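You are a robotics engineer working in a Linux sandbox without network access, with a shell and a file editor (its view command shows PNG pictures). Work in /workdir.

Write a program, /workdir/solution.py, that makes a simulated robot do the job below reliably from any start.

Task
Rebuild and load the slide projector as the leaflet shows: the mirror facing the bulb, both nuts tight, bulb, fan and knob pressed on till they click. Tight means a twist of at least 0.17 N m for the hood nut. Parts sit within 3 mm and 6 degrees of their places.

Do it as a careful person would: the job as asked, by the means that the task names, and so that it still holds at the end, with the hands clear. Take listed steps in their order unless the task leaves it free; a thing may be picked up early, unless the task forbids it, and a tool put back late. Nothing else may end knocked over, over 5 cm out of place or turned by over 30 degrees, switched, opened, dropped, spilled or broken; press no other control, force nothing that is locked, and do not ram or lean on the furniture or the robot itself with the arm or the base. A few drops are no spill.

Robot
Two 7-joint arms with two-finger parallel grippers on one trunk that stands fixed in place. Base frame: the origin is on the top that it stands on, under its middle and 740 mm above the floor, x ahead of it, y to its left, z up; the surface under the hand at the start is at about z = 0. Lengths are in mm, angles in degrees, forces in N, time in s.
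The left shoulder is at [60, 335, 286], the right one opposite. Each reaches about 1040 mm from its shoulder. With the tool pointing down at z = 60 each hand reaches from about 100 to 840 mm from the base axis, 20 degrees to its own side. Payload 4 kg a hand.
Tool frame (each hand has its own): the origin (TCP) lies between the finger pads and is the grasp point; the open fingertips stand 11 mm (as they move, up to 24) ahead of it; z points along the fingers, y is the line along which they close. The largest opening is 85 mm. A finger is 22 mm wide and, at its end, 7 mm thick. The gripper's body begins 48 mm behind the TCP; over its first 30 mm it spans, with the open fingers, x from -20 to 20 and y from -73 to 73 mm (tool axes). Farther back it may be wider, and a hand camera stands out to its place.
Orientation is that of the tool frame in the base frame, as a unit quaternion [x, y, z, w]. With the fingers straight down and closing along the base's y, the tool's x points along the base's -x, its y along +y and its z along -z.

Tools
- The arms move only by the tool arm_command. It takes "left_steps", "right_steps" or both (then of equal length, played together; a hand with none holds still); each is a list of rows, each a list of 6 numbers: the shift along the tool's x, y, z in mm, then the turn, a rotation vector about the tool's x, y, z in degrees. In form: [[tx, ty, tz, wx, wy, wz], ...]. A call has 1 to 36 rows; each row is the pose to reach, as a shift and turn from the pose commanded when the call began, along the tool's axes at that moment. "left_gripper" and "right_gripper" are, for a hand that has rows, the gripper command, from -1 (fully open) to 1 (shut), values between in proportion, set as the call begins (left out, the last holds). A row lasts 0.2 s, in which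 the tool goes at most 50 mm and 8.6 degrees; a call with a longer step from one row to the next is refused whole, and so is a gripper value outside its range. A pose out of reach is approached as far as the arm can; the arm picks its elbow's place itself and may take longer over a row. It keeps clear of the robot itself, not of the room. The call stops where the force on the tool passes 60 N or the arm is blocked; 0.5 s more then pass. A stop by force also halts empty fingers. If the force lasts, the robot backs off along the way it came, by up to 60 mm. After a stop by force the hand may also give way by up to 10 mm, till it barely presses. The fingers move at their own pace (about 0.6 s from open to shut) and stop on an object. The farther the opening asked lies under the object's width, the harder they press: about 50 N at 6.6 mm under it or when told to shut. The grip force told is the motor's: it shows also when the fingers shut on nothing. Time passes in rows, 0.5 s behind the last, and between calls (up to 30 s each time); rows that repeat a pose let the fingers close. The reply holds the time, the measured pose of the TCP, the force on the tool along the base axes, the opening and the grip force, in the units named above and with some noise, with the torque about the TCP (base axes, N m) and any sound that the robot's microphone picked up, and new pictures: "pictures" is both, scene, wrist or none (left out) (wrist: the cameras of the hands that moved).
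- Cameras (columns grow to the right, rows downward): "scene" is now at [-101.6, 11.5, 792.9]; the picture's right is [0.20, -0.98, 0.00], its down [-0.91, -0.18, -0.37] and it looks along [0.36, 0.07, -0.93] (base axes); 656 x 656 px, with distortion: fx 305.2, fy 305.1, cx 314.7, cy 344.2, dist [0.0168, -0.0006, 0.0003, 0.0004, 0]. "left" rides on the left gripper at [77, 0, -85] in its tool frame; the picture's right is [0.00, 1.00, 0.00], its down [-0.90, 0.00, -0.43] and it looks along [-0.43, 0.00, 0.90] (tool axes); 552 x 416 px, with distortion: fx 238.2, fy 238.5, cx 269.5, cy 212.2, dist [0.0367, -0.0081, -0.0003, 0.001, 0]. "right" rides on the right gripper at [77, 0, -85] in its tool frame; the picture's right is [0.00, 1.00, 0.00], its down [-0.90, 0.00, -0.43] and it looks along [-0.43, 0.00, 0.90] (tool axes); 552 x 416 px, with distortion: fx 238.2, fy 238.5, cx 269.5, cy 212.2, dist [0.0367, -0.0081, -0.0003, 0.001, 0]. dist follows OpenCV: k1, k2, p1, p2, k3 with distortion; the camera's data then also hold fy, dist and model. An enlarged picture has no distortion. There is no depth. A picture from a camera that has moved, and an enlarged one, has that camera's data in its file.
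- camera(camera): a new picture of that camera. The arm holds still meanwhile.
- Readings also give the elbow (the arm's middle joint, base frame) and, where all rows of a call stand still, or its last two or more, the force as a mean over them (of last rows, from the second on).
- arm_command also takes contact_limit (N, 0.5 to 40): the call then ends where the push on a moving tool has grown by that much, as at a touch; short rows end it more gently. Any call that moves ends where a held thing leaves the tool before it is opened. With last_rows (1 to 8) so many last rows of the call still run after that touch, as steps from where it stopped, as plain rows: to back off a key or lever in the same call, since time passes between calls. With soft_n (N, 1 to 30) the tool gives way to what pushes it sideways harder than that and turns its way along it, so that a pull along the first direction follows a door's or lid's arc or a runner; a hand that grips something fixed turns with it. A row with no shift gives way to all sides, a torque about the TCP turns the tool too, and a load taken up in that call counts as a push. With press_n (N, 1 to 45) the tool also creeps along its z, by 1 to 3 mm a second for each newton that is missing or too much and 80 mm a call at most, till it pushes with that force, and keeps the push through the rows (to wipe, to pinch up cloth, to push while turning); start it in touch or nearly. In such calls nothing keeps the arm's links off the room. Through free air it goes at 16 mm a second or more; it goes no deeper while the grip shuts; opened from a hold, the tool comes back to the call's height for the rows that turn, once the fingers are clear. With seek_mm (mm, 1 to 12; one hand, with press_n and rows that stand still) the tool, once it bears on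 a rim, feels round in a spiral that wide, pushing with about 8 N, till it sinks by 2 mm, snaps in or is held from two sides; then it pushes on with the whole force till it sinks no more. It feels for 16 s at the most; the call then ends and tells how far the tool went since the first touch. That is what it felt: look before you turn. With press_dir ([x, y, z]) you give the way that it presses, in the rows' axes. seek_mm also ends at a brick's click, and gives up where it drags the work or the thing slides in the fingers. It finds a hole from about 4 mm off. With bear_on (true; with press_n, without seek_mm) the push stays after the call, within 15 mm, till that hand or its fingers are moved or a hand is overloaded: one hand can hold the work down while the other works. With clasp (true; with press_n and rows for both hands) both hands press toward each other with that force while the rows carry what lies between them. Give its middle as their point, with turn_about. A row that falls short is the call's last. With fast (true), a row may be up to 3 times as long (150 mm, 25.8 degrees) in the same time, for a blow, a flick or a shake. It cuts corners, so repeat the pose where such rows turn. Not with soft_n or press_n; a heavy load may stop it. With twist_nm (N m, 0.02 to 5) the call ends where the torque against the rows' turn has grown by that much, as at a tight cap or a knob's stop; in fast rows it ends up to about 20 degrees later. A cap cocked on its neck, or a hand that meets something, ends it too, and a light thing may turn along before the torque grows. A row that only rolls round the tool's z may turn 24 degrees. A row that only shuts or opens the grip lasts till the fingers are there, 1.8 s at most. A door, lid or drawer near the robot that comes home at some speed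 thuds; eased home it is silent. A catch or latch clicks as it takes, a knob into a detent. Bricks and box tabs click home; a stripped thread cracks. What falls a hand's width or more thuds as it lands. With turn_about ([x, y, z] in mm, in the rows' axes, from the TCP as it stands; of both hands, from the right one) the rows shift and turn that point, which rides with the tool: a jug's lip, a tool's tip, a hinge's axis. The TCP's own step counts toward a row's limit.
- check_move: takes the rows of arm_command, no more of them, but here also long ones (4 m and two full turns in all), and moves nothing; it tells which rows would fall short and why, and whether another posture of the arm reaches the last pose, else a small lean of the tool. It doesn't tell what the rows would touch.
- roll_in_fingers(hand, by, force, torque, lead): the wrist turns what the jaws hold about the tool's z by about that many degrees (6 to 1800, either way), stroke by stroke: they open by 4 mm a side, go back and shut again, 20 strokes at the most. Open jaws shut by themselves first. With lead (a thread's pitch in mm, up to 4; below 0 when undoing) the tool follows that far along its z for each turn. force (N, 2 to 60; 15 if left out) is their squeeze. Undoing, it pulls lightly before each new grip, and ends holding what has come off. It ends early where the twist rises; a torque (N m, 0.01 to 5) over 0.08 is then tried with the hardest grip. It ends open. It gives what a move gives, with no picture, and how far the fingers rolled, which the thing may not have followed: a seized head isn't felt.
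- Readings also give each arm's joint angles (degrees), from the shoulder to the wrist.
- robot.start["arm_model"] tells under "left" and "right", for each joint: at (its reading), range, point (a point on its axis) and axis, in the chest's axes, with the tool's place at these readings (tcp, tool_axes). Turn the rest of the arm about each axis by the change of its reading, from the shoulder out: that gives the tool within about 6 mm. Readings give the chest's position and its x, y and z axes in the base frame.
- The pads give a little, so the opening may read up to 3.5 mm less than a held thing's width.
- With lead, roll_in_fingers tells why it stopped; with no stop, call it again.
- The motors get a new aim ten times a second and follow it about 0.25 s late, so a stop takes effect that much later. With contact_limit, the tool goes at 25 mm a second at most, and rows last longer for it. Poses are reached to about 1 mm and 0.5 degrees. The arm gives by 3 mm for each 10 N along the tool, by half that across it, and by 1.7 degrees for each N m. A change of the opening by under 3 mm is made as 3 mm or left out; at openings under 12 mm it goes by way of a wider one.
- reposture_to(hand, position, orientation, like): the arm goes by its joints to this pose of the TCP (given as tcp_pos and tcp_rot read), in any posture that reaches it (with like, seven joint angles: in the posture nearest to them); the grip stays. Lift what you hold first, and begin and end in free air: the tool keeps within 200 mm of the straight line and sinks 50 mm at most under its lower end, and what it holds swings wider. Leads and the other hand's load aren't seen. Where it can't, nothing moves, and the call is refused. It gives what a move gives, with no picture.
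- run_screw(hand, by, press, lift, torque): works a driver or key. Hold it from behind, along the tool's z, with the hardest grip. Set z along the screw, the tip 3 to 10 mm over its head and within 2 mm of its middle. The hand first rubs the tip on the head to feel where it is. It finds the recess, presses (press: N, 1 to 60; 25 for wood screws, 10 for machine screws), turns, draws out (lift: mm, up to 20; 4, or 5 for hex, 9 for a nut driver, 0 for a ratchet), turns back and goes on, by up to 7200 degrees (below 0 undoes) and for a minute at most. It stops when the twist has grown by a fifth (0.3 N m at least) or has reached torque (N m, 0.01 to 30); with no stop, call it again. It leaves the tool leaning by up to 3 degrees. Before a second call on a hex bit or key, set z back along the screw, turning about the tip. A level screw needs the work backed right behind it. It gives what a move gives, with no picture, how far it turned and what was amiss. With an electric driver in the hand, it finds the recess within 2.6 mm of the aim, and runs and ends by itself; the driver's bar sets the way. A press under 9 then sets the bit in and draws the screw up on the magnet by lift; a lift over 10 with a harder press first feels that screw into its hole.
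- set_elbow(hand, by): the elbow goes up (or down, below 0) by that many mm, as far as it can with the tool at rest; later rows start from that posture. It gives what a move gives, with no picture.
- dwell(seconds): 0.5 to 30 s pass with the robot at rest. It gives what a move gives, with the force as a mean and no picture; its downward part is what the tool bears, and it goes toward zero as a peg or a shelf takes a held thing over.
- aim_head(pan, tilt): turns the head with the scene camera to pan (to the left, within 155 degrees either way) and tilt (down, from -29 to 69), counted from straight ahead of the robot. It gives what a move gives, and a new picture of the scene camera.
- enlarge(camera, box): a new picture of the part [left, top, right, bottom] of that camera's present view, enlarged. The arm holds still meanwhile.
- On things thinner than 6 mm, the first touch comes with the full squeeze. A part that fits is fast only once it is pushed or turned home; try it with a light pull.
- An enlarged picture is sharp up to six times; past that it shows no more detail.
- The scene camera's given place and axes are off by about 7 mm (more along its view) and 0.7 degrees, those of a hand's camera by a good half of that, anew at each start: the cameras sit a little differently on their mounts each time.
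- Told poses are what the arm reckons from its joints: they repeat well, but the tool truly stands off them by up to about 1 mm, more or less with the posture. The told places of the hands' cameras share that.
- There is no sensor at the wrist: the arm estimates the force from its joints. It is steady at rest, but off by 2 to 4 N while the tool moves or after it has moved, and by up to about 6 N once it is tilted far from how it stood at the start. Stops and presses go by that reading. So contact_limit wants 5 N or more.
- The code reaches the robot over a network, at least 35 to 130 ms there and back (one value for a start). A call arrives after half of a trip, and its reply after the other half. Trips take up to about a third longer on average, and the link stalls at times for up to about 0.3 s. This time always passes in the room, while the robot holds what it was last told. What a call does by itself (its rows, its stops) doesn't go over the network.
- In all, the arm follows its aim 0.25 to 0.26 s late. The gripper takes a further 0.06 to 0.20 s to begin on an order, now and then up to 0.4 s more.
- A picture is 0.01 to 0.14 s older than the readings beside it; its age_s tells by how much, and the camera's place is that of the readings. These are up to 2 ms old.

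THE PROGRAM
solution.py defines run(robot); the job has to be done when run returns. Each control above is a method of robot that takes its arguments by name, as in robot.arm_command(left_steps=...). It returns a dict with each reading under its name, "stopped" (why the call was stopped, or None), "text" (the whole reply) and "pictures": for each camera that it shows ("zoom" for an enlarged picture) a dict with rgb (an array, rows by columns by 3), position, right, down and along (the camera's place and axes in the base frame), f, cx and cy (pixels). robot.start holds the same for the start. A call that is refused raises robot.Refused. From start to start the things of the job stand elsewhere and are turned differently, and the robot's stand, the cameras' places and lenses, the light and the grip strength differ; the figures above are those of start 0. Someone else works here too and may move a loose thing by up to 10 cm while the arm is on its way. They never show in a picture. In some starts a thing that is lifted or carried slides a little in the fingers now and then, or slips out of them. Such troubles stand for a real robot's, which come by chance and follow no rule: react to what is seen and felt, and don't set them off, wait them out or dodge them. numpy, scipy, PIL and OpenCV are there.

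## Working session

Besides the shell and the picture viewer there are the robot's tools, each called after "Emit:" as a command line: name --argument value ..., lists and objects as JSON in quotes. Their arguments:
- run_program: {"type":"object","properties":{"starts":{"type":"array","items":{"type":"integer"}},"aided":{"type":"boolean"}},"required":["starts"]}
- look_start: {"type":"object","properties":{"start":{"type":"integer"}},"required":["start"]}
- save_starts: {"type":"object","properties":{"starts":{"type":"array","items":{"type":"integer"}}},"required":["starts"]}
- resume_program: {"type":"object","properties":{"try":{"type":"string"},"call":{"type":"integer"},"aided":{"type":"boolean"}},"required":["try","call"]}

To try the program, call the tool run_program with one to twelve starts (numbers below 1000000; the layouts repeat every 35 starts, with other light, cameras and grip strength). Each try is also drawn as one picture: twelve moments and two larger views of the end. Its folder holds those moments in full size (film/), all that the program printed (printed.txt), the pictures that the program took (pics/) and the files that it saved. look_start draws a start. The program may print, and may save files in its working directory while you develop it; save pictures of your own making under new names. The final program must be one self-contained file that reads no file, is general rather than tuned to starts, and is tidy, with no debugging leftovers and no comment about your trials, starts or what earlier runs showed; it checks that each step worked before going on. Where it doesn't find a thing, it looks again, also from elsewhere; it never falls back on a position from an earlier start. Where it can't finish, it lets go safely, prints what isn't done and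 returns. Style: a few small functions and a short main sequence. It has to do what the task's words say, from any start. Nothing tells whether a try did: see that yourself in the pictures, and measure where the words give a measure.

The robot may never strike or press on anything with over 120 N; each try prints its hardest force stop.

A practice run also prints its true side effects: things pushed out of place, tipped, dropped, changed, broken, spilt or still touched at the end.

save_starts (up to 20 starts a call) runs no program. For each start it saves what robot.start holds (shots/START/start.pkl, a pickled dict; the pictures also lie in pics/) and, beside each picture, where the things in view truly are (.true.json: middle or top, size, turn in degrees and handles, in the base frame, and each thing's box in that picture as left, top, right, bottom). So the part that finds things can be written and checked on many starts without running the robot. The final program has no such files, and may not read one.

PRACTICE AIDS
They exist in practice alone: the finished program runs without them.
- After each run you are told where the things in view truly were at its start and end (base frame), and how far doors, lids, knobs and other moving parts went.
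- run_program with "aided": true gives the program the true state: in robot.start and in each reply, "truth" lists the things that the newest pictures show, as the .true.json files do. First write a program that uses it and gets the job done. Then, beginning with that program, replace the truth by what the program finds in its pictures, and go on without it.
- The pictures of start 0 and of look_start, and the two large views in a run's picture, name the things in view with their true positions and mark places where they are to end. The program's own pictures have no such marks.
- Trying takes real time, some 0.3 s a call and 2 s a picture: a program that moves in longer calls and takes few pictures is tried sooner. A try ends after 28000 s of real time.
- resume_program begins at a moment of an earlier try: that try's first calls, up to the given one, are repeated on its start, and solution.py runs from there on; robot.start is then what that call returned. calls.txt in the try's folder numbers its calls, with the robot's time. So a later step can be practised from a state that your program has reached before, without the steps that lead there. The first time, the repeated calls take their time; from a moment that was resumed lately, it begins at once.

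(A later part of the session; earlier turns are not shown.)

```bash
cd /workdir; cat src/d_things.py src/e_arms.py
```

```text
# ---------------------------------------------------------------- the things

STILL = [np.eye(4)]
EITHER_WAY = [np.eye(4), turn(z=180)]
ROUND = [turn(z=a) for a in range(0, 360, 15)]
SQUARELY = [turn(x=a) @ flip for a in range(0, 360, 90) for flip in EITHER_WAY]
TUMBLES = [turn(*way) for way in Rotation.from_quat(RANDOM.normal(size=(300, 4))).as_rotvec(degrees=True)]
LEANS = 0, 12, -12, 25, -25, 40, -40
WIDE, LOOSE = 13, 7


class Thing:
    """Something on the table. It lies loose or rides on a base: another thing or a hand.

    rests are the ways it lies on the table and spins the turns that leave it as good as it was.
    twins are the turns that keep its outline; its marks tell those apart. It is carried by pace mm a row.
    """

    def __init__(self, name, shape, grips=(), rests=STILL, spins=STILL, twins=STILL, marks=None, pace=20):
        self.name, self.shape, self.edges, self.grips, self.rests = name, shape, shape, grips, rests
        self.spins, self.twins, self.marks, self.pace = spins, twins, marks, pace
        self.base = self.local = None
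        self.fast, self.slots = False, []

    @property
    def pose(self):
        return self.local if self.base is None else self.base.pose @ self.local

    @property
    def middle(self):
        return apply(self.pose, self.shape.corners.mean(0))

    def put(self, pose, base=None):
        self.base, self.local = base, pose if base is None else inv(base.pose) @ pose

    def rides(self, other):
        return self is other or self.base is other or isinstance(self.base, Thing) and self.base.rides(other)


class Grip:
    """A way to hold a part: the tool's pose in the part's frame."""

    def __init__(self, tool, width, cost):
        self.tool, self.width, self.cost = tool, width, cost

    def opening(self, spare):
        return max(self.width + spare, 12.5)

    def holds(self, opening):
        return max(self.width - 4.5, 1) < opening < self.width + 2


def grips(width, across, heights, tilts=LEANS, yaws=(0,), rolls=(0,), cost=0):
    """Grips whose fingertips reach as deep as they can within across of the part's axis and between two heights."""
    found = []
    for tilt, yaw, roll in itertools.product(tilts, yaws, rolls):
        way = down(0, tilt)[[0, 2], 2].round(3)
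        x, z = np.sign(way) * ([across, np.ptp(heights) / 2] - 11 * abs(way[::-1])) + [0, np.mean(heights)]
        found.append(Grip(turn(x=roll) @ turn(z=yaw) @ shift(x, 0, z) @ down(0, tilt) @ shift(z=-fingertip(width)), width, cost))
    return found


def both_ways(*angles):
    return [*angles, *(-angle for angle in angles)]


class Seat:
    """A place for a part on a base. It goes in by depth, against the direction out, and is let go short of the end."""

    def __init__(self, base, local, depth, out=(0, 0, 1), short=0, force=12, clicks=False, screws=False):
        self.base, self.local, self.depth, self.out, self.short = base, local, depth, np.array(out), short
        self.force, self.clicks, self.screws = force, clicks, screws
        self.entered = max(depth - 5, (depth + short) / 2)

    def pose(self, gap=0):
        return (self.base.pose if self.base else np.eye(4)) @ shift(*self.out * gap) @ self.local

    @property
    def way(self):
        """The direction out, in the base frame."""
        return (self.pose(1) - self.pose())[:3, 3]

    def gap(self, pose):
        """How far a part at pose is from being all the way in."""
        return (pose - self.pose())[:3, 3] @ self.way

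    def holds(self, part):
        """Whether the part is here for good."""
        return part.base is self.base and (part.fast if self.clicks or self.screws else self.gap(part.pose) < 2)


def flat_part(name, shape, face_heights, spins=EITHER_WAY, marks=None):
    """A slide or an optic, to be held by its edges or its faces, or picked up where it lies flat."""
    half, size = shape.corners[:, 0].max(), np.ptp(shape.corners[:, 1])
    ways = 2 // len(spins)
    holds = grips(size, 11, (size / 2 - 14, 40), yaws=(0, 180)[:ways], cost=half / 3)
    for cost, height in enumerate(face_heights):
        holds += grips(2 * half, 11, (height, 40), yaws=(90, -90)[:ways], cost=cost + 3 - half)
    holds += grips(size, half + 1, (1, 21), both_ways(30, 45, 60, 75, 90), (0, 180)[:ways], range(0, 360, 90), cost=4)
    return Thing(name, shape, holds, [shift(z=half) @ turn(y=way) for way in (90, -90)[:ways]], spins, SQUARELY, marks)


def round_part(name, shape, holds):
    """A nut or a knob, which can be turned over by way of its side."""
    radius, _, height = shape.corners.max(0)
    holds += grips(holds[0].width, radius - .5, (.5, height - .5), [*both_ways(45, 55, 90, 125, 135), 180], cost=2)
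    return Thing(name, shape, holds, [np.eye(4), shift(-height / 2, 0, radius) @ ALONG_X, shift(z=height) @ turn(y=180)], ROUND)


class Table:
    """All that is known of the things on the table."""

    def __init__(self):
        self.trunk = Thing('trunk', TRUNK)
        self.trunk.put(np.eye(4))
        self.body = body = Thing('body', BASE + FITTINGS)
        self.body.edges = FITTINGS
        self.leaflet = Thing('leaflet', LEAFLET)
        self.fan = Thing('fan', FAN, grips(16, 11, (17, 40)) + grips(43.5, 14, (1, 23), both_ways(45, 60, 75), (0, 15, 30), cost=2),
                         STILL + [shift(z=22 * np.sin(np.radians(abs(tilt)))) @ turn(y=tilt) for tilt in (20, 40)], ROUND[::3])
        self.bulb = Thing('bulb', BULB, grips(18, 8.5, (20, 39), both_ways(45, 55, 65, 75, 90, 105, 120)) + grips(18, 11, (24, 50), LEANS[:5], cost=1)
                          + [Grip(shift(z=23) @ turn(x=roll) @ down() @ shift(z=4 - fingertip(46)), 46, 6) for roll in (90, -90)],
                          [shift(-23, 0, 9) @ ALONG_X], ROUND, pace=12)
        self.optics = [flat_part('mirror', MIRROR, (11.5, 17), STILL, MIRROR_FACES)] + [
            flat_part(name, shape, (11.5, 17))
            for name, shape in (('rear condenser', CONDENSER), ('heat filter', FILTER), ('front condenser', CONDENSER))]
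        self.hood = Thing('hood', HOOD, grips(24, 11, (64.5, 90), yaws=(0, 180)), twins=EITHER_WAY, marks=HOOD_HOLES)
        self.nuts = [round_part(name, NUT, grips(24.5, 11, (4, 30))) for name in ('rear nut', 'front nut')]
        self.knob = round_part('knob', KNOB, grips(28, 11, (3, 30)))
        self.lens = Thing('lens', LENS, grips(46.9, 10, (12, 34), both_ways(35, 50, 65, 78, 90, 102, 115, 130, 145)),
                          [shift(z=22.9) @ turn(y=85.3)], ROUND, pace=12)
        self.magazine = Thing('magazine', MAGAZINE, grips(57.1, 11, (17.5, 40)), spins=EITHER_WAY)
        self.slides = [flat_part(f'{colour} slide', shape, [19.5], marks=LANDSCAPE) for colour, shape in SLIDES.items()]
        self.racks = {Thing('slide rack', SLIDE_RACK, spins=EITHER_WAY): (self.slides, SLIDE_RACK_SLOTS, 31),
                      Thing('optics rack', OPTIC_RACK, spins=EITHER_WAY): (self.optics, OPTIC_RACK_SLOTS, 29)}
        for rack, (plates, slots, height) in self.racks.items():
            for plate in plates:
                plate.slots = [Seat(rack, shift(x, 0, height) @ flip, 14, force=8) for x in slots for flip in EITHER_WAY[:2 // len(plate.spins)]]
        self.loose = [body, self.leaflet, self.hood, *self.racks, self.magazine, Thing('cradle', CRADLE), Thing('stand', STAND, spins=ROUND),
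                      self.fan, self.lens, self.bulb, *self.nuts, self.knob]
        self.seats = {
            self.fan: Seat(body, shift(*FAN_SHAFT, 44), 11, clicks=True),
            self.bulb: Seat(body, shift(*SOCKET, 40), 8, clicks=True),
            **{plate: Seat(body, shift(x, AXIS, 63), 20) for plate, x in zip(self.optics, OPTIC_SLOTS)},
            self.hood: Seat(body, shift(-53.5, AXIS, 40), 16),
            **{nut: Seat(body, shift(*stud, 102), 13, short=6, screws=True) for nut, stud in zip(self.nuts, STUDS)},
            self.knob: Seat(body, shift(*KNOB_SHAFT, 44), 11, clicks=True),
            self.lens: Seat(body, shift(100.2, AXIS, 65) @ ALONG_X, 44, out=(1, 0, 0), force=8),
            self.magazine: Seat(body, shift(*FRAME, 40), 8, short=5, force=8),
            **{slide: Seat(self.magazine, shift(x, 0, 29), 22) for slide, x in zip(self.slides, SLIDE_SLOTS)}}

    def known(self, but=()):
        return [thing for thing in (self.trunk, *self.loose, *self.optics, *self.slides)
                if thing.local is not None and not any(thing.rides(other) for other in but)]

    def expect(self, pictures, but):
        """Let the pictures expect the mat and all known things but some."""
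        shapes = [self.mat] + [thing.shape.moved(thing.pose) for thing in self.known(but)]
        for picture in pictures:
            picture.expect(shapes)

    def relief(self, but):
        return Relief(union(thing.shape.moved(thing.pose) for thing in self.known(but)))

    def measure_mat(self, pictures):
        ground = grid((-200, -900), (900, 900), 10)
        blue = vote(ground, pictures, lambda picture: picture.fit(['mat'])) > .45
        xs, ys = ground[blue.sum(1) > 25, 0, 0], ground[0, blue.sum(0) > 15, 1]
        self.low, self.high = np.array([xs[0], ys[0]]), np.array([xs[-1], ys[-1]]) + 10
        self.mat = union(patch(25, 25, 'mat').moved(shift(*corner + [25, 25, -1]))
                         for corner in grid(self.low - 10, self.high - 20, 50).reshape(-1, 3))

    def stops(self, part, relief):
        """Where a part can be set down on its way: in the free slots of its rack and on the roomiest spots of the mat."""
        spots = grid(np.maximum(self.low + 80, (150, -500)), np.minimum(self.high - 80, (560, 501)), 20).reshape(-1, 3)
        room = cv2.distanceTransform(np.uint8(relief.heights[0] == 0), cv2.DIST_L2, 3)[relief.cells(spots)]
        roomy = room > norm(part.shape.corners - part.shape.corners.mean(0), axis=1).max() + 12
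        rating = room.clip(0, 90) - abs(spots[:, 1]) / 10 - norm(spots - part.middle, axis=1) / 20
        spots = distinct(np.array([shift(*spot) for spot in spots])[roomy], rating[roomy], np.zeros(3), 100, 7)
        return [slot for slot in part.slots if slot.base.local is not None and relief.clearance(slot.pose()[None, :3, 3], 8) > 0] + [
            Seat(None, spot @ turn(z=yaw) @ rest, 8, force=8) for spot in spots for rest in part.rests for yaw in self.yaws(part, rest, 30)]

    def yaws(self, thing, rest, step):
        """The different ways that a thing can be turned on the table."""
        if thing is self.leaflet:
            return np.arange(-30, 31, step)
        return np.arange(0, 360 / len(thing.spins) if abs(rest[2, 2]) > .99 else 360, step)

    def figure(self, thing):
        """The shape that a thing shows together with what rides on it."""
        if thing in self.racks and thing.local is None:
            plates, slots, height = self.racks[thing]
            return union([thing.shape] + [plates[0].shape.painted('any').moved(shift(x, 0, height)) for x in slots])
        return union([thing.shape] + [other.shape.moved(inv(thing.pose) @ other.pose)
                                      for other in self.known() if other is not thing and other.rides(thing)])

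    def find(self, thing, pictures, fallen=False):
        """The merit and the pose of the best match for a thing that rests on the table or, if fallen, lies anyhow."""
        self.expect(pictures, [thing])
        shape, relief, rest = self.figure(thing), self.relief([thing]), thing.rests[0]
        middle, size = shape.corners.mean(0), np.ptp(apply(rest, shape.corners)[:, :2], axis=0)
        step = np.clip(size.min() / 5, 4, 20)
        angle = np.degrees(step / size.max())
        heights = apply(rest, middle)[2] + np.arange(0, 130 if fallen else 1, step)
        spots = np.vstack([grid(self.low, self.high, step, z).reshape(-1, 3) for z in heights])
        spots = spots[relief.under(spots, 15) + size.max() > spots[:, 2] if fallen else relief.under(spots, 3) == 0]
        votes = vote(spots, pictures, lambda picture: picture.surprise(set(shape.paints) - {'any'}, size.min() / 5))
        spots = spots[np.argsort(-votes)[:500 if fallen else 1500]]
        ways = [turn(z=yaw) @ rest for yaw in self.yaws(thing, rest, 2 * angle)] + TUMBLES * fallen
        seeds = np.repeat([ways @ shift(*-middle)], len(spots), 0)
        seeds[..., :3, 3] += spots[:, None]
        free = np.array([1, 1, fallen, fallen, fallen, 1])
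        poses = list(search(shape, seeds.reshape(-1, 4, 4), pictures, free * np.repeat([step / 2, angle], 3)))
        poses += [at(apply(poses[0], middle), poses[0] @ flip) @ shift(*-middle)
                  for flip in (inv(rest) @ turn(z=180) @ rest, turn(x=180))[:1 + fallen]]
        spread = np.maximum(free * np.repeat([step, 6], 3), [0, 0, .3, .05, 3 if thing is self.leaflet else .05, 0])
        matches = [judge(shape, pose, pictures, spread, np.geomspace(1.3 * step, 1.5, 6)) for pose in poses]
        if fallen and thing.local is not None:
            matches += [judge(shape, pose, pictures, [2] * 6, (3, 2, 1.5, 1.5)) for pose in (thing.pose, self.seats[thing].pose())]
        return max(matches, key=lambda match: match[0])

    def settle(self, thing, pose, pictures, trust):
        """Note a thing as found at pose: which way round it is, and whether it stands in its seat or in a slot."""
        twins, foot = pose @ thing.twins, thing.shape.corners[thing.shape.corners[:, 2] < thing.shape.corners[:, 2].min() + 1]
        rating = likeness(thing.marks, twins, pictures, 200) if thing.marks else np.zeros(len(twins))
        log('marks', thing.name, rating)  #dev
        if trust and thing.local is not None:
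            moved = np.array([norm(apply(twin, foot) - apply(thing.pose, foot), axis=1).mean() for twin in twins])
            rating += (moved < 8) - moved / 1000
        pose = twins[rating.argmax()]
        if thing.spins is ROUND:
            pose = pose @ turn(z=np.degrees(np.arctan2(pose[2, 1], pose[2, 0])))
        thing.put(pose)
        seats = [self.seats[thing], *thing.slots] if thing in self.seats else []
        for seat, spin in itertools.product([seat for seat in seats if seat.base.local is not None], thing.spins):
            gap = seat.gap(pose)
            if -3 < gap < seat.entered and norm(untwist(inv(seat.pose(gap) @ spin) @ pose) / [3, 3, 3, 6, 6, 12]) < 1:
                thing.put(seat.pose(gap) @ spin, seat.base)

    def sort_plates(self, rack, pictures):
        """Tell by their colours which plate stands in which slot of a rack."""
        plates, slots, height = self.racks[rack]
        places = rack.pose @ np.array([shift(x, 0, height) for x in slots])
        self.expect(pictures, plates)
        rims = [patch(plate.shape.corners[:, 0].max() - .5, 20, plate.shape.paints[len(plate.shape.paints) // 2])
                .moved(shift(z=plate.shape.corners[:, 2].max())) for plate in plates]
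        rating = [likeness(rim, places, pictures, 40) for rim in rims]
        for plate, slot in zip(plates, linear_sum_assignment(rating, maximize=True)[1]):
            plate.put(places[slot], rack)

    def take_stock(self, pictures, things):
        """Find these things on the table, the clearest first."""
        matches = {}
        for thing in things:
            matches[thing] = self.find(thing, pictures)
            if np.ptp(thing.shape.corners, axis=0).max() > 100:
                self.accept(thing, *matches.pop(thing), pictures)
        while matches:
            thing = max(matches, key=lambda thing: matches[thing][0])
            if self.accept(thing, *matches.pop(thing), pictures):
                for other, (_, pose) in matches.items():
                    if norm(pose[:3, 3] - thing.pose[:3, 3]) < 60:
                        matches[other] = self.find(other, pictures)

    def accept(self, thing, merit, pose, pictures, least=.75, trust=True):
        """Note a match if it is good enough, and tell whether it is."""
        log('match', thing.name, merit, pose)  #dev
        if merit > least:
            fresh = thing.local is None
            self.settle(thing, pose, pictures, trust)
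            if fresh and thing in self.racks:
                self.sort_plates(thing, pictures)
        return merit > least


def judge(shape, pose, pictures, spread, reaches):
    """Fit a shape's edges from pose on, by steps along the base's axes. Gives the match's merit and its pose."""
    def stepped(x):
        return at(pose[:3, 3] + x[:3], turn(*x[3:]) @ pose)

    x, _, share = align(shape, pictures, lambda x, picture: picture.view @ stepped(x), spread, reaches)
    poses = stepped(x)[None]
    return share + likeness(shape, poses, pictures, 600, True)[0] - spill(shape, poses, pictures)[0] / 2, poses[0]


# ---------------------------------------------------------------- the arms

class Arm:
    """One arm, with its gripper and its camera."""

    def __init__(self, robot, name, side):
        self.robot, self.name, self.side, self.eye, self.mat = robot, name, side, CAMERA, None
        self.rest = at([300, 600 * side, 400], down(180 + 48 * side))
        self.clicks = 0
        self.read(robot.start)

    def read(self, reply):
        position, rotation, self.opening, self.angles = (
            np.array(reply[f'{self.name}_{key}']) for key in ('tcp_pos', 'tcp_rot', 'opening', 'joint angles'))
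        self.pose, self.reply = shift(*position), reply
        self.pose[:3, :3] = Rotation.from_quat(rotation).as_matrix()
        self.clicks += any(line.startswith('heard') and ('snap' in line or 'click' in line) for line in reply['text'].splitlines())

    def call(self, control, **arguments):
        try:
            self.read(getattr(self.robot, control)(**arguments))
        except self.robot.Refused as refusal:
            raise Trouble(f'{control} was refused: {refusal}')

    def reposture(self, pose):
        self.call('reposture_to', hand=self.name, position=pose[:3, 3].tolist(), like=joints(self.side, pose).clip(-170, 170).tolist(),
                  orientation=Rotation.from_matrix(pose[:3, :3]).as_quat().tolist())

    def rows(self, rows, opening=None, **options):
        """Play rows. Gives the reason if they were stopped."""
        if opening is not None:
            options[f'{self.name}_gripper'] = float(np.clip(1 - opening / 42.5, -1, 1))
        self.call('arm_command', **{f'{self.name}_steps': np.array(rows).tolist()}, **options)
        if 'left the tool' in str(self.reply['stopped']):
            raise Trouble('it slipped out of the fingers')
        return self.reply['stopped']

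    def move(self, *poses, step=45, **options):
        """Go through poses on straight lines. Gives the reason if the arm stopped on the way."""
        path = [self.pose]
        for pose in poses:
            start, way = path[-1], untwist(inv(path[-1]) @ pose)
            count = int(max(norm(way[:3]) / step, norm(way[3:]) / 8)) + 1
            path += [start @ twist(way * (i + 1) / count) for i in range(count)]
        for i in range(1, len(path), 35):
            rows = [untwist(inv(self.pose) @ pose) for pose in path[i:i + 35]]
            if self.rows(rows + rows[-1:], **options):
                return self.reply['stopped']
            if self.off(path[i:i + 35][-1]) > 8:
                return 'it fell short'

    def off(self, pose):
        """How far the tool is from pose, in mm or degrees."""
        return abs(untwist(inv(pose) @ self.pose)).max()

    def reach(self, *poses, **options):
        """Like move, where nothing should be in the way."""
        reason = self.move(*poses, **options)
        if reason:
            raise Trouble(f'the {self.name} arm did not get there: {reason}')

    def creep(self, *poses):
        """Like reach, slowly, among things."""
        self.reach(*poses, step=8, contact_limit=10)

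    def feel(self, pose, force, step=2):
        """Go toward pose in one call, till the push has grown by force. Tells whether it did."""
        return self.move(pose, step=max(step, norm(pose[:3, 3] - self.pose[:3, 3]) / 34), contact_limit=force)

    def seek(self, way):
        """Feel round for the hole under a part that bears on a rim, and push it in along way."""
        self.rows([np.zeros(6)] * 2, press_n=11, seek_mm=4, press_dir=(way @ self.pose[:3, :3]).tolist())

    def grip(self, opening):
        self.rows([np.zeros(6)] * 3, opening)

    def raise_elbow(self):
        sag = UPPER_ARM * np.diff(np.cos(np.radians([self.angles[1], joints(self.side, self.pose)[1]])))[0]
        if sag > 25:
            self.call('set_elbow', hand=self.name, by=float(sag - 4))

    def route(self, goal, relief, points, step):
        """Poses that take points of the hand straight up, then low over all things to goal, or as near above it as is clear."""
        def clear(T):
            return T[2, 3] + max(15 - relief.clearance(apply(T, points), 15), 0)

        ends = [at([*T[:2, 3], clear(T)], T) for T in (self.pose, goal)]
        angles = np.array([joints(self.side, T)[4:] for T in ends])
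        angles[0, 2] += 360 * round((self.angles[6] - angles[0, 2]) / 360)
        x, y, z = (np.array(ends)[:, :3, 3] - shoulder(self.side)).T
        count = 3 * int(max(1.15 * norm(np.diff([x, y, z])) / step, np.ptp(angles, axis=0).max() / 7)) + 4
        angles = np.linspace(*angles.clip([-90, 12, -170], [90, 114, 170]), count)
        heading, radius, z = np.linspace(*np.c_[np.arctan2(y, x), np.hypot(x, y), z], count).T
        sweep = np.linspace(-.5, .5, count) * min(np.ptp(heading), 2.5)
        radius = np.maximum(radius * np.cos(sweep[0]) / np.cos(sweep), np.minimum(radius, 330))
        places = np.c_[radius * np.cos(heading), radius * np.sin(heading), z] + shoulder(self.side)
        for _ in range(3):
            heights = maximum_filter1d([clear(tool_at(self.side, *pair)) for pair in zip(places, angles)], 7)
            places[:, 2] = np.minimum(np.maximum.accumulate(heights), np.maximum.accumulate(heights[::-1])[::-1])
        path = [tool_at(self.side, *pair) for pair in (*zip(places[::3], angles[::3]), (ends[1][:3, 3], angles[-1]))]
        return np.array_split([ends[0], *path], int(np.ptp(angles, axis=0).max() / 60) + 1)

    def swing(self, goal, relief, load=(), step=45, **options):
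        """Follow the route to goal, piece by piece, since the elbow sinks aside as the wrist turns."""
        points = np.vstack([hand_points(int(max(self.opening, options.get('opening', 0)))), *load])
        for piece in self.route(goal, relief, points, step):
            self.raise_elbow()
            self.reach(*piece, step=step, **options)
        self.raise_elbow()

    def enlarge(self, box):
        return Picture(self.robot.enlarge(camera=self.name, box=[int(side) for side in box])['pictures']['zoom'], self)

    def look(self, points):
        """An enlarged picture that shows these points."""
        seen = apply(inv(self.pose @ self.eye), points)
        pixels = seen[:, :2] / np.maximum(seen[:, 2:], 1) * 238 + [270, 212]
        size = np.array([552, 416])
        half = size / 2 * np.clip((np.ptp(pixels, axis=0) / size).max() + .08, .25, .8)
        middle = np.clip((pixels.min(0) + pixels.max(0)) / 2, half, size - half)
        return self.enlarge([*(middle - half), *(middle + half)])

    def strain(self, tool, opening, relief):
        """How awkward it is to lower the hand to this pose; infinite where it can't be done."""
        if abs(tool[2, 1]) > .6 or tool[2, 2] > -.35 or tool[2, 3] - abs(tool[2, 1]) * opening / 2 < 0:
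            return np.inf
        own, hand = shoulder(self.side)[:2], np.linspace(*apply(tool, [[0, 0, -HAND], [0, 0, -90]])[:, :2], 10)
        links = np.r_[np.linspace(own, hand[0], 30), hand]
        room = min(norm(links - MAST, axis=1).min() - 85, norm(links - own * [1, -1], axis=1).min() - 135,
                   norm(hand - own, axis=1).min() - 120)
        if room < -25 or not 252 < norm(wrist(self.side, tool)) < 727:
            return np.inf
        points = apply(tool, hand_points(int(opening)))
        tight = sum(relief.clearance(points, margin) < -1.5 for margin in relief.MARGINS)
        if tight == len(relief.MARGINS):
            return np.inf
        raised = shift(z=max(60, 30 - relief.clearance(points, 15))) @ tool
        spans = [norm(wrist(self.side, T)) for T in (tool, raised)]
        swivel, bend, roll = np.transpose([joints(self.side, T)[4:] for T in (tool, raised)])
        bent = (np.sin(np.radians(bend)) * np.cos(np.radians(swivel))).min()
        if max(spans) > 727 or bent < .1 or bend.max() > 114 or abs(roll).max() > 166:
            return np.inf
        lean = np.degrees(np.arccos(min(-tool[2, 2], 1)))
        return ((0, .5, 1.5, 4, 8)[tight] + lean / 40 + lean ** 2 / 900 + 12 * abs(tool[2, 1])
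                + max(abs(roll[0]) - 100, 0) / 15 + abs(roll[0]) / 200 + 12 * max(.35 - bent, 0)
                + max(60 - room, 0) / 15 + max(-room, 0) / 2 + max(280 - min(spans), 0) / 30 + max(max(spans) - 680, 0) / 30)
```

```bash
cd /workdir; cat src/f_job.py src/g_main.py
```

```text
# ---------------------------------------------------------------- looking

class Lookout:
    """The two arms, moving their cameras over the table."""

    def __init__(self, robot):
        self.arms, self.table = (Arm(robot, 'left', 1), Arm(robot, 'right', -1)), Table()

    def load(self, arm):
        return [thing for thing in self.table.known() if thing.base is arm]

    def go(self, arm, goal, **options):
        """Swing one arm to goal, or as near above it as is clear, with the other one out of its way."""
        relief = self.table.relief(self.arms)
        for other in self.arms:
            if other is not arm and other.off(other.rest) > 20:
                other.swing(other.rest, relief)
        load = [apply(part.local, np.r_[part.shape.corners, part.shape.scatter(600)[0]]) for part in self.load(arm)]
        arm.swing(goal, relief, load, min([45] + [part.pace for part in self.load(arm)]), **options)

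    def survey(self):
        """Pictures of the whole table from both hands, from slightly different places each time."""
        pictures = []
        for arm in self.arms:
            own = []
            for x, y, yaw in ((380, 450, 90), (380, 30, 90), (330, 200, 0)):
                tool = down(180 + yaw * arm.side, 9)
                eye = [x, y * arm.side, 500] + RANDOM.uniform(-25, 25, 3) * [1, 1, 0]
                self.go(arm, at(eye - apply(tool, CAMERA[:3, 3]), tool), opening=85)
                own += [arm.enlarge([left, 0, left + 331, 250]) for left in (0, 221)]
            if arm.mat is None:
                arm.mat = mat_tone(own)
            pictures += own
        return pictures

    def views(self, arm, point, distance, turns, tilts, relief):
        """Reachable poses from which the camera sees point above the fingers, each with its strain."""
        way, found = point - shoulder(arm.side), []
        for turned, tilt in itertools.product(turns, tilts):
            tool = down(np.degrees(np.arctan2(way[1], way[0])) + 180 + turned, tilt)
            tool = at(point - apply(tool @ CAMERA, [0, -.34 * distance, .94 * distance]), tool)
            strain = arm.strain(tool, 85, relief)
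            if strain < np.inf and relief.clearance(apply(tool, hand_points(85)), 15) > 15:
                sight = np.linspace(point, apply(tool, CAMERA[:3, 3]), 60)[5:]
                found.append((strain + 5 * (relief.clearance(sight, 0) < 0), tool))
        return found

    def look_round(self, point, distance, but=()):
        """Pictures of what lies round a point, from three sides."""
        relief = self.table.relief([*self.arms, *but])
        choices = {arm: self.views(arm, point, distance, range(-120, 121, 30), (-30, -15, 0, 15, 30), relief) for arm in self.arms}
        arm = max(choices, key=lambda arm: sum(strain < 6 for strain, _ in choices[arm]) + len(choices[arm]) / 9 + 6 * (arm.off(arm.rest) > 20))
        if len(choices[arm]) < 3:
            return self.look_round(point, distance + 50, but) if distance < 420 else self.survey()
        pictures, seen = [], [np.array([0, 0, -9])]
        for _ in range(3):
            _, tool = max(choices[arm], key=lambda view: min(.7, *(norm(view[1][:3, 2] - way) for way in seen))
                          - view[0] / 25 - arm.off(view[1]) / 1000)
            self.go(arm, tool, opening=85)
            pictures.append(arm.enlarge([104, 0, 435, 250]))
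            seen.append(tool[:3, 2])
        return pictures

    def calibrate(self, arm):
        """Find how the camera sits on its hand, from views all round the projector's body."""
        body, pictures, relief = self.table.body, [], self.table.relief([])
        for turned, distance, tilt in ((-100, 400, 10), (-100, 250, -10), (0, 330, 25), (0, 250, 0), (100, 250, 10), (100, 400, -10)):
            views = self.views(arm, apply(body.pose, [0, 0, 50]), distance, [turned], [tilt, -tilt, tilt + 15, tilt - 15], relief)
            for _, tool in [view for view in views if view[1][0, 3] < 500][:1]:
                self.go(arm, tool)
                pictures.append(arm.enlarge([104, 0, 435, 250]))
        share, eye, pose = max((fit_camera(body.pose @ flip, pictures) for flip in EITHER_WAY), key=lambda fit: fit[0])
        log('calibrate', arm.name, len(pictures), share, untwist(inv(CAMERA) @ eye), pose)  #dev
        if share < .4 or len(pictures) < 3:
            raise Trouble('the projector is not clearly seen')
        arm.eye = eye
        body.put(pose)

    def get_ready(self):
        """Calibrate the cameras and find all things."""
        table = self.table
        for arm in self.arms:
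            arm.reposture(arm.rest)
        pictures = self.survey()
        table.measure_mat(pictures)
        table.body.put(table.find(table.body, pictures)[1])
        for arm in self.arms[::-1]:
            self.calibrate(arm)
        table.take_stock(pictures, table.loose[1:])
        for thing in table.loose:
            if thing.local is None:
                self.locate(thing, pictures, needed=bool(thing.grips) or thing in table.racks)
        for thing in (table.optics[0], table.hood):
            self.locate(thing, trust=False)

    def locate(self, thing, overview=None, trust=True, needed=True):
        """Find a thing anew, by a close look where it should be or where a look at the whole table shows it."""
        aim = None if thing.local is None else thing.middle
        for least in (.8, .7, .7, .6, .5):
            pictures = self.look_round(aim, 230 + np.ptp(thing.shape.corners) / 2, [thing]) if aim is not None else overview or self.survey()
            merit, pose = self.table.find(thing, pictures, bool(thing.grips))
            seen, overview = apply(pose, thing.shape.corners.mean(0)), None
            away = np.inf if aim is None else norm(seen - aim)
            log('locate', thing.name, merit, away, pose, pictures=pictures, shape=thing.shape, pose=pose)  #dev
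            if away < 90 and self.table.accept(thing, merit, pose, pictures, least, trust):
                return
            aim = seen if merit > .55 or merit > .3 and away > 15 else None
        if needed:
            raise Trouble(f'the {thing.name} is not to be seen', thing)

    def refit(self, thing, picture):
        """Correct the pose of a thing by a picture from close by."""
        self.table.expect([picture], [thing])
        shape = self.table.figure(thing)
        merit, pose = judge(shape, thing.pose, [picture], [4, 4, .5, .1, .1, 6], (6, 4, 3, 2, 1.5, 1))
        log('refit', thing.name, merit, pose[:3, 3] - thing.pose[:3, 3], untwist(pose @ inv(thing.pose))[3:], picture=picture, shape=shape, pose=pose)  #dev
        if merit < .5:
            raise Trouble(f'the {thing.name} is not where it was', thing)
        thing.put(pose)

    def pin(self, thing, picture):
        """Correct the level pose of the body, the magazine or a rack by a close picture."""
        if thing.base:
            self.pin(thing.base, picture)
            pose, spread, reaches = self.table.seats[thing].pose(), [.8, .8, .3, .4], (1.5, 1, .7)
            pose = min(pose @ EITHER_WAY, key=lambda way: norm(way - thing.pose))
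        else:
            pose, spread, reaches = at([*thing.pose[:2, 3], 0], thing.pose), [1.5, 1.5, .6, .4], (3, 2, 1.5, 1, .8)
        picture.expect([other.shape.moved(other.pose) for other in self.table.known() if other is not thing])
        x, _, share = align(thing.edges, [picture], lambda x, picture: picture.view @ pose @ twist([*x[:3], 0, 0, x[3]]), spread, reaches)
        thing.put(pose @ twist([*x[:3], 0, 0, x[3]]), thing.base)
        log('pin', thing.name, share, x, picture=picture, shape=thing.edges, pose=thing.pose)  #dev

    def sight(self, arm, grip, part, base=None):
        """See how the part sits in the fingers, where it may have slid down or turned, and where base stands."""
        if not grip.holds(arm.opening):
            raise Trouble('it slipped out of the fingers')
        picture = arm.enlarge([117, 105, 422, 335])
        self.table.expect([picture], [part])
        pads, fits = arm.pose @ shift(z=fingertip(grip.width) - 5), []
        for slid, turned in itertools.product((0, 2.5, 5, 8, 11), (0, 6, -6, 13, -13)):
            held = turn(y=turned) @ inv(pads) @ shift(z=-slid) @ part.pose
            x, _, share = align(part.edges, [picture], lambda x, picture: picture.view @ pads @ twist(x) @ held,
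                                [1.5, .5, 1.5, 1, 3, 1], (2, 1.5, 1, .7))
            change = untwist(twist(x) @ held @ inv(part.pose) @ pads)
            fits.append((share - .015 * norm(change[:3]) - .005 * norm(change[3:]), pads @ twist(x) @ held, share, change))
        best = max(fits, key=lambda fit: fit[0])
        part.put(best[1], arm)
        log('held', part.name, best[2], best[3], fits[0][2], picture=picture, shape=part.edges, pose=part.pose)  #dev
        truth(part, arm)  #dev
        if base:
            self.pin(base, picture)

    def inspect(self, arm, part):
        """See that a part just let go is in its seat."""
        self.go(arm, shift(z=40) @ arm.pose)
        picture = arm.enlarge([117, 80, 422, 310])
        self.table.expect([picture], [part])
        merit, pose = judge(part.shape, part.pose, [picture], [1, 1, 1, .5, .5, .5], (2, 1.5, 1, .7))
        log('inspect', part.name, merit, (pose - part.pose)[:3, 3], picture=picture, shape=part.shape, pose=pose)  #dev
        truth(part, arm)  #dev
        if merit < .5:
            raise Trouble(f'the {part.name} does not show in its place')


def fit_camera(pose, pictures):
    """The share of edges found, the camera's pose on its hand and the body's pose that explain pictures of the body."""
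    eye = CAMERA
    for shape, reaches in ((BASE + FITTINGS, (20, 14, 10, 7, 5, 3)), (FITTINGS, (3, 2, 1.5, 1.2, 1.2))):
        x, _, share = align(shape, pictures, lambda x, picture: inv(picture.tool @ eye @ twist(x[:6])) @ pose @ twist([*x[6:9], 0, 0, x[9]]),
                            [3, 3, 10, .5, .5, .5, 10, 10, 1, 3], reaches)
        eye, pose = eye @ twist(x[:6]), pose @ twist([*x[6:9], 0, 0, x[9]])
    return share, eye, pose


# ---------------------------------------------------------------- taking and placing

DETOUR = 5


class Fitter(Lookout):
    """The two arms, putting parts in their seats."""

    def __init__(self, robot):
        super().__init__(robot)
        self.misses, self.source = Counter(), None

    def strains(self, part, pose, relief, spare):
        """For each arm, grip and spin, the strain of holding the part at pose with the fingers open by spare."""
        return np.array([[[arm.strain(pose @ spin @ grip.tool, grip.opening(spare), relief) for spin in part.spins]
                          for grip in part.grips] for arm in self.arms])

    def plan(self, part):
        """The first leg of a part's easiest way to its seat: the arm, the grip, the seat to go to and the part's spin at both ends."""
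        relief, seats = self.table.relief([part]), [self.table.seats[part]]
        costs = np.array([[grip.cost + 3 * self.misses[arm, grip] for grip in part.grips] for arm in self.arms])
        first = self.strains(part, part.pose, relief, WIDE) + costs[..., None]
        onward = self.strains(part, seats[0].pose(seats[0].short), relief, LOOSE)[None]
        if (first.min(2) + onward[0].min(2)).min() > DETOUR + 5:
            seats += self.table.stops(part, relief)
            there = np.array([self.strains(part, stop.pose(), relief, WIDE) for stop in seats[1:]]).reshape(-1, *first.shape)
            for _ in range(3):
                further = (there.min(3) + costs + onward.min((0, 3))).min((1, 2))
                onward = np.r_[onward[:1], there + DETOUR + further[:, None, None, None]]
        total = first.min(2) + onward.min(3)
        seat, arm, grip = np.unravel_index(total.argmin(), total.shape)
        log('plan', part.name, total.min(), first[arm, grip].min(), self.arms[arm].name, grip, seat and (getattr(seats[seat].base, 'name', ''), untwist(seats[seat].pose()).round()))  #dev
        if total.min() == np.inf:
            raise Trouble(f'the {part.name} is out of reach')
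        return (self.arms[arm], part.grips[grip], seats[seat],
                part.spins[first[arm, grip].argmin()], part.spins[onward[seat, arm, grip].argmin()])

    def take(self, arm, grip, part, spin):
        """Look closely at a part, and pick it up."""
        self.go(arm, part.pose @ spin @ grip.tool @ shift(z=-100), opening=grip.opening(WIDE))
        root = part.base if part.base in self.table.racks else part
        self.refit(root, arm.look(apply(root.pose, self.table.figure(root).corners)))
        tool = part.pose @ spin @ grip.tool
        start = tool @ shift(*tool[2, :3] * [25, 0, 25])
        self.go(arm, start)
        arm.creep(start)
        if arm.feel(tool, 8, 5) and arm.off(tool) > 3:
            raise Trouble(f'the fingers met something beside the {part.name}', root)
        arm.grip(0)
        if not grip.holds(arm.opening):
            raise Trouble(f'the {part.name} is not in the fingers', root)
        held, self.source = inv(arm.pose) @ part.pose @ spin, arm.pose
        part.base, part.local = arm, shift(y=-(held @ grip.tool)[1, 3]) @ held
        arm.reach(shift(z=30) @ arm.pose, step=10)

    def insert(self, arm, grip, part, seat, spin):
        """Bring the held part to a seat by sight and lead it in, feeling round where it lands on a rim."""
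        def tool(gap):
            return seat.pose(gap) @ spin @ inv(part.local)

        entry, clicks = seat.depth + 4, arm.clicks
        self.go(arm, shift(z=35) @ tool(entry))
        self.sight(arm, grip, part, seat.base)
        for _ in range(3):
            arm.creep(shift(z=10) @ tool(entry))
            self.sight(arm, grip, part, seat.base)
            arm.creep(tool(entry))
            arm.feel(tool(seat.short - seat.force), seat.force)
            if seat.gap(part.pose) > seat.entered - 1:
                arm.seek(-seat.way)
            gap, part.fast = seat.gap(part.pose), seat.clicks and arm.clicks > clicks
            log('gap', part.name, gap, (inv(seat.pose()) @ part.pose)[:3, 3], part.fast)  #dev
            if part.fast or seat.short - 7 < gap < seat.entered or arm.feel(shift(*seat.way * (entry - gap)) @ arm.pose, 14, 5):
                return self.let_go(arm, part, grip.opening(LOOSE), seat.pose(gap * (gap > seat.short + 2) or seat.short * seat.screws), seat.base)
        raise Trouble(f'the {part.name} does not go in', *filter(None, [seat.base]))

    def let_go(self, arm, part, opening, pose, base=None):
        part.put(pose, base)
        arm.grip(opening)
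        arm.reach(shift(z=30) @ arm.pose, step=8)

    def carry(self, part):
        """Take a part to its seat, or to a stop on its way there."""
        arm, grip, seat, spin, last_spin = self.plan(part)
        self.misses[arm, grip] += 1
        self.take(arm, grip, part, spin)
        self.insert(arm, grip, part, seat, last_spin)
        self.misses[arm, grip] -= 1
        if seat.base is None:
            self.locate(part)
        elif seat.holds(part) and not part.fast:
            self.inspect(arm, part)

    def easiest(self, part, ways):
        """The arm and the pose of its tool for the least awkward of these grips on a part."""
        relief = self.table.relief([part])
        options = [(arm.strain(part.pose @ grip.tool, grip.opening(WIDE), relief) + (arm.off(arm.rest) < 20), arm, part.pose @ grip.tool)
                   for arm in self.arms for grip in ways]
        strain, arm, tool = min(options, key=lambda option: option[0])
        if strain == np.inf:
            raise Trouble(f'the {part.name} is out of reach')
        return arm, tool

    def press(self, part):
        """Push a part home with shut fingers, harder each time till it clicks or is there."""
        seat, top = self.table.seats[part], part.shape.corners[:, 2].max()
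        arm, tool = self.easiest(part, grips(0, 5, (top, top + 22), both_ways(0, 15, 90), range(0, 360, 30)))
        before, clicks, start = seat.gap(part.pose), arm.clicks, shift(*seat.way * 16) @ tool
        self.go(arm, start, opening=0)
        arm.creep(start)
        for force, step in ((16, 2), (30, 2), (40, 5)) if seat.out[2] else ((8, 2),):
            arm.feel(shift(*seat.way * -(before + force)) @ tool, force, step)
            gap = before + (arm.pose - tool)[:3, 3] @ seat.way
            log('press', force, gap, arm.clicks - clicks)  #dev
            if arm.clicks > clicks or gap < 1.5 and not seat.clicks:
                break
        part.fast = seat.clicks and (arm.clicks > clicks or abs(gap) < 2)
        part.put(seat.pose(gap * (gap > 2 and not part.fast)), seat.base)
        arm.reach(start, shift(z=15) @ start, step=10)
        if gap < -5 or not seat.holds(part):
            raise Trouble(f'the {part.name} does not go home')

    def tighten(self, nut):
        """Run a nut down its stud till it is tight."""
        seat = self.table.seats[nut]
        arm, tool = self.easiest(nut, grips(24.5, 11, (4.5, 30), [0], range(0, 360, 15)))
        self.go(arm, shift(z=15) @ tool, opening=34)
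        arm.creep(shift(z=15) @ tool, tool)
        for _ in range(5):
            arm.call('roll_in_fingers', hand=arm.name, by=1800, force=15, torque=.24, lead=1)
            if arm.reply['stopped']:
                break
        gap = seat.gap(nut.pose) + (arm.pose - tool)[2, 3]
        log('tighten', gap, arm.reply['stopped'])  #dev
        nut.fast = 'torque asked' in str(arm.reply['stopped']) and gap < 3
        nut.put(seat.pose(0 if nut.fast else max(gap, 0)), seat.base)
        arm.reach(shift(z=30) @ arm.pose, step=8)
        if not nut.fast:
            raise Trouble(f'the {nut.name} is not tight')

    def free_hands(self):
        """Set down what a hand still holds where it came from, and raise both hands into their usual posture."""
        for arm in self.arms:
            for part in self.load(arm):
                if arm.opening > 1:
                    with suppress(Trouble):
                        self.go(arm, self.source)
                    with suppress(Trouble):
                        arm.feel(at([*arm.pose[:2, 3], 0], arm.pose), 8)
                part.put(shift(z=-self.table.relief([part]).clearance(apply(part.pose, part.shape.corners), 0)) @ part.pose)
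            if arm.off(arm.rest) > 20:
                arm.grip(min(max(arm.opening + 7, 12.5), 85))
                arm.move(shift(z=np.clip(220 - arm.pose[2, 3], 1, 150)) @ arm.pose, step=15)
                if abs(arm.angles - joints(arm.side, arm.pose))[4:].max() > 90:
                    arm.reposture(at([*arm.pose[:2, 3], 400], arm.rest))

    def install(self, part, doubtful=()):
        """Bring a part into its seat for good, looking again and trying anew after each mishap."""
        seat = self.table.seats[part]
        for _ in range(20):
            try:
                if doubtful:
                    self.free_hands()
                    for thing in dict.fromkeys(doubtful):
                        self.locate(thing)
                    doubtful = ()
                if seat.holds(part):
                    return
                if part.base is not seat.base:
                    self.carry(part)
                elif seat.screws:
                    self.tighten(part)
                else:
                    self.press(part)
            except Trouble as trouble:
                print(f'{part.name}: {trouble}')
                log('trouble', part.name, trouble, [thing.name for thing in trouble.things])  #dev
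                doubtful = *trouble.things, part
        raise Trouble(f'the {part.name} is not in its place')

    def review(self, parts):
        """Look over parts that were put in, and put right what has come out."""
        pictures = self.look_round(np.mean([part.middle for part in parts], 0), 280)
        merits = {}
        for part in parts:
            self.table.expect(pictures, [part])
            merits[part] = judge(self.table.figure(part), part.pose, pictures, [1, 1, 1, .5, .5, .5], (2, 1.5, 1, 1))[0]
        log('review', [(part.name, round(merit, 2)) for part, merit in merits.items()], pictures=pictures)  #dev
        for part in parts:
            self.install(part, [part] * bool(merits[part] < .5))

    def stand_down(self):
        with suppress(Trouble):
            self.free_hands()
        for arm in self.arms:
            with suppress(Trouble):
                self.go(arm, arm.rest, opening=85)


# ---------------------------------------------------------------- the job

def rebuild(fitter):
    """The leaflet's steps, in their order."""
    table = fitter.table
    for part in (table.fan, table.bulb, *table.optics):
        fitter.install(part)
    fitter.review(table.optics)
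    for part in (table.hood, *table.nuts, table.knob, table.lens, table.magazine, *table.slides):
        fitter.install(part)
    fitter.review([table.lens, table.magazine, *table.slides])


def run(robot):
    fitter = Fitter(robot)
    try:
        fitter.get_ready()
        rebuild(fitter)
    except Trouble as trouble:
        left = [part.name for part, seat in fitter.table.seats.items() if not seat.holds(part)]
        print(f'Stopped, as {trouble}. Not done: {", ".join(left)}.')
    fitter.stand_down()
```

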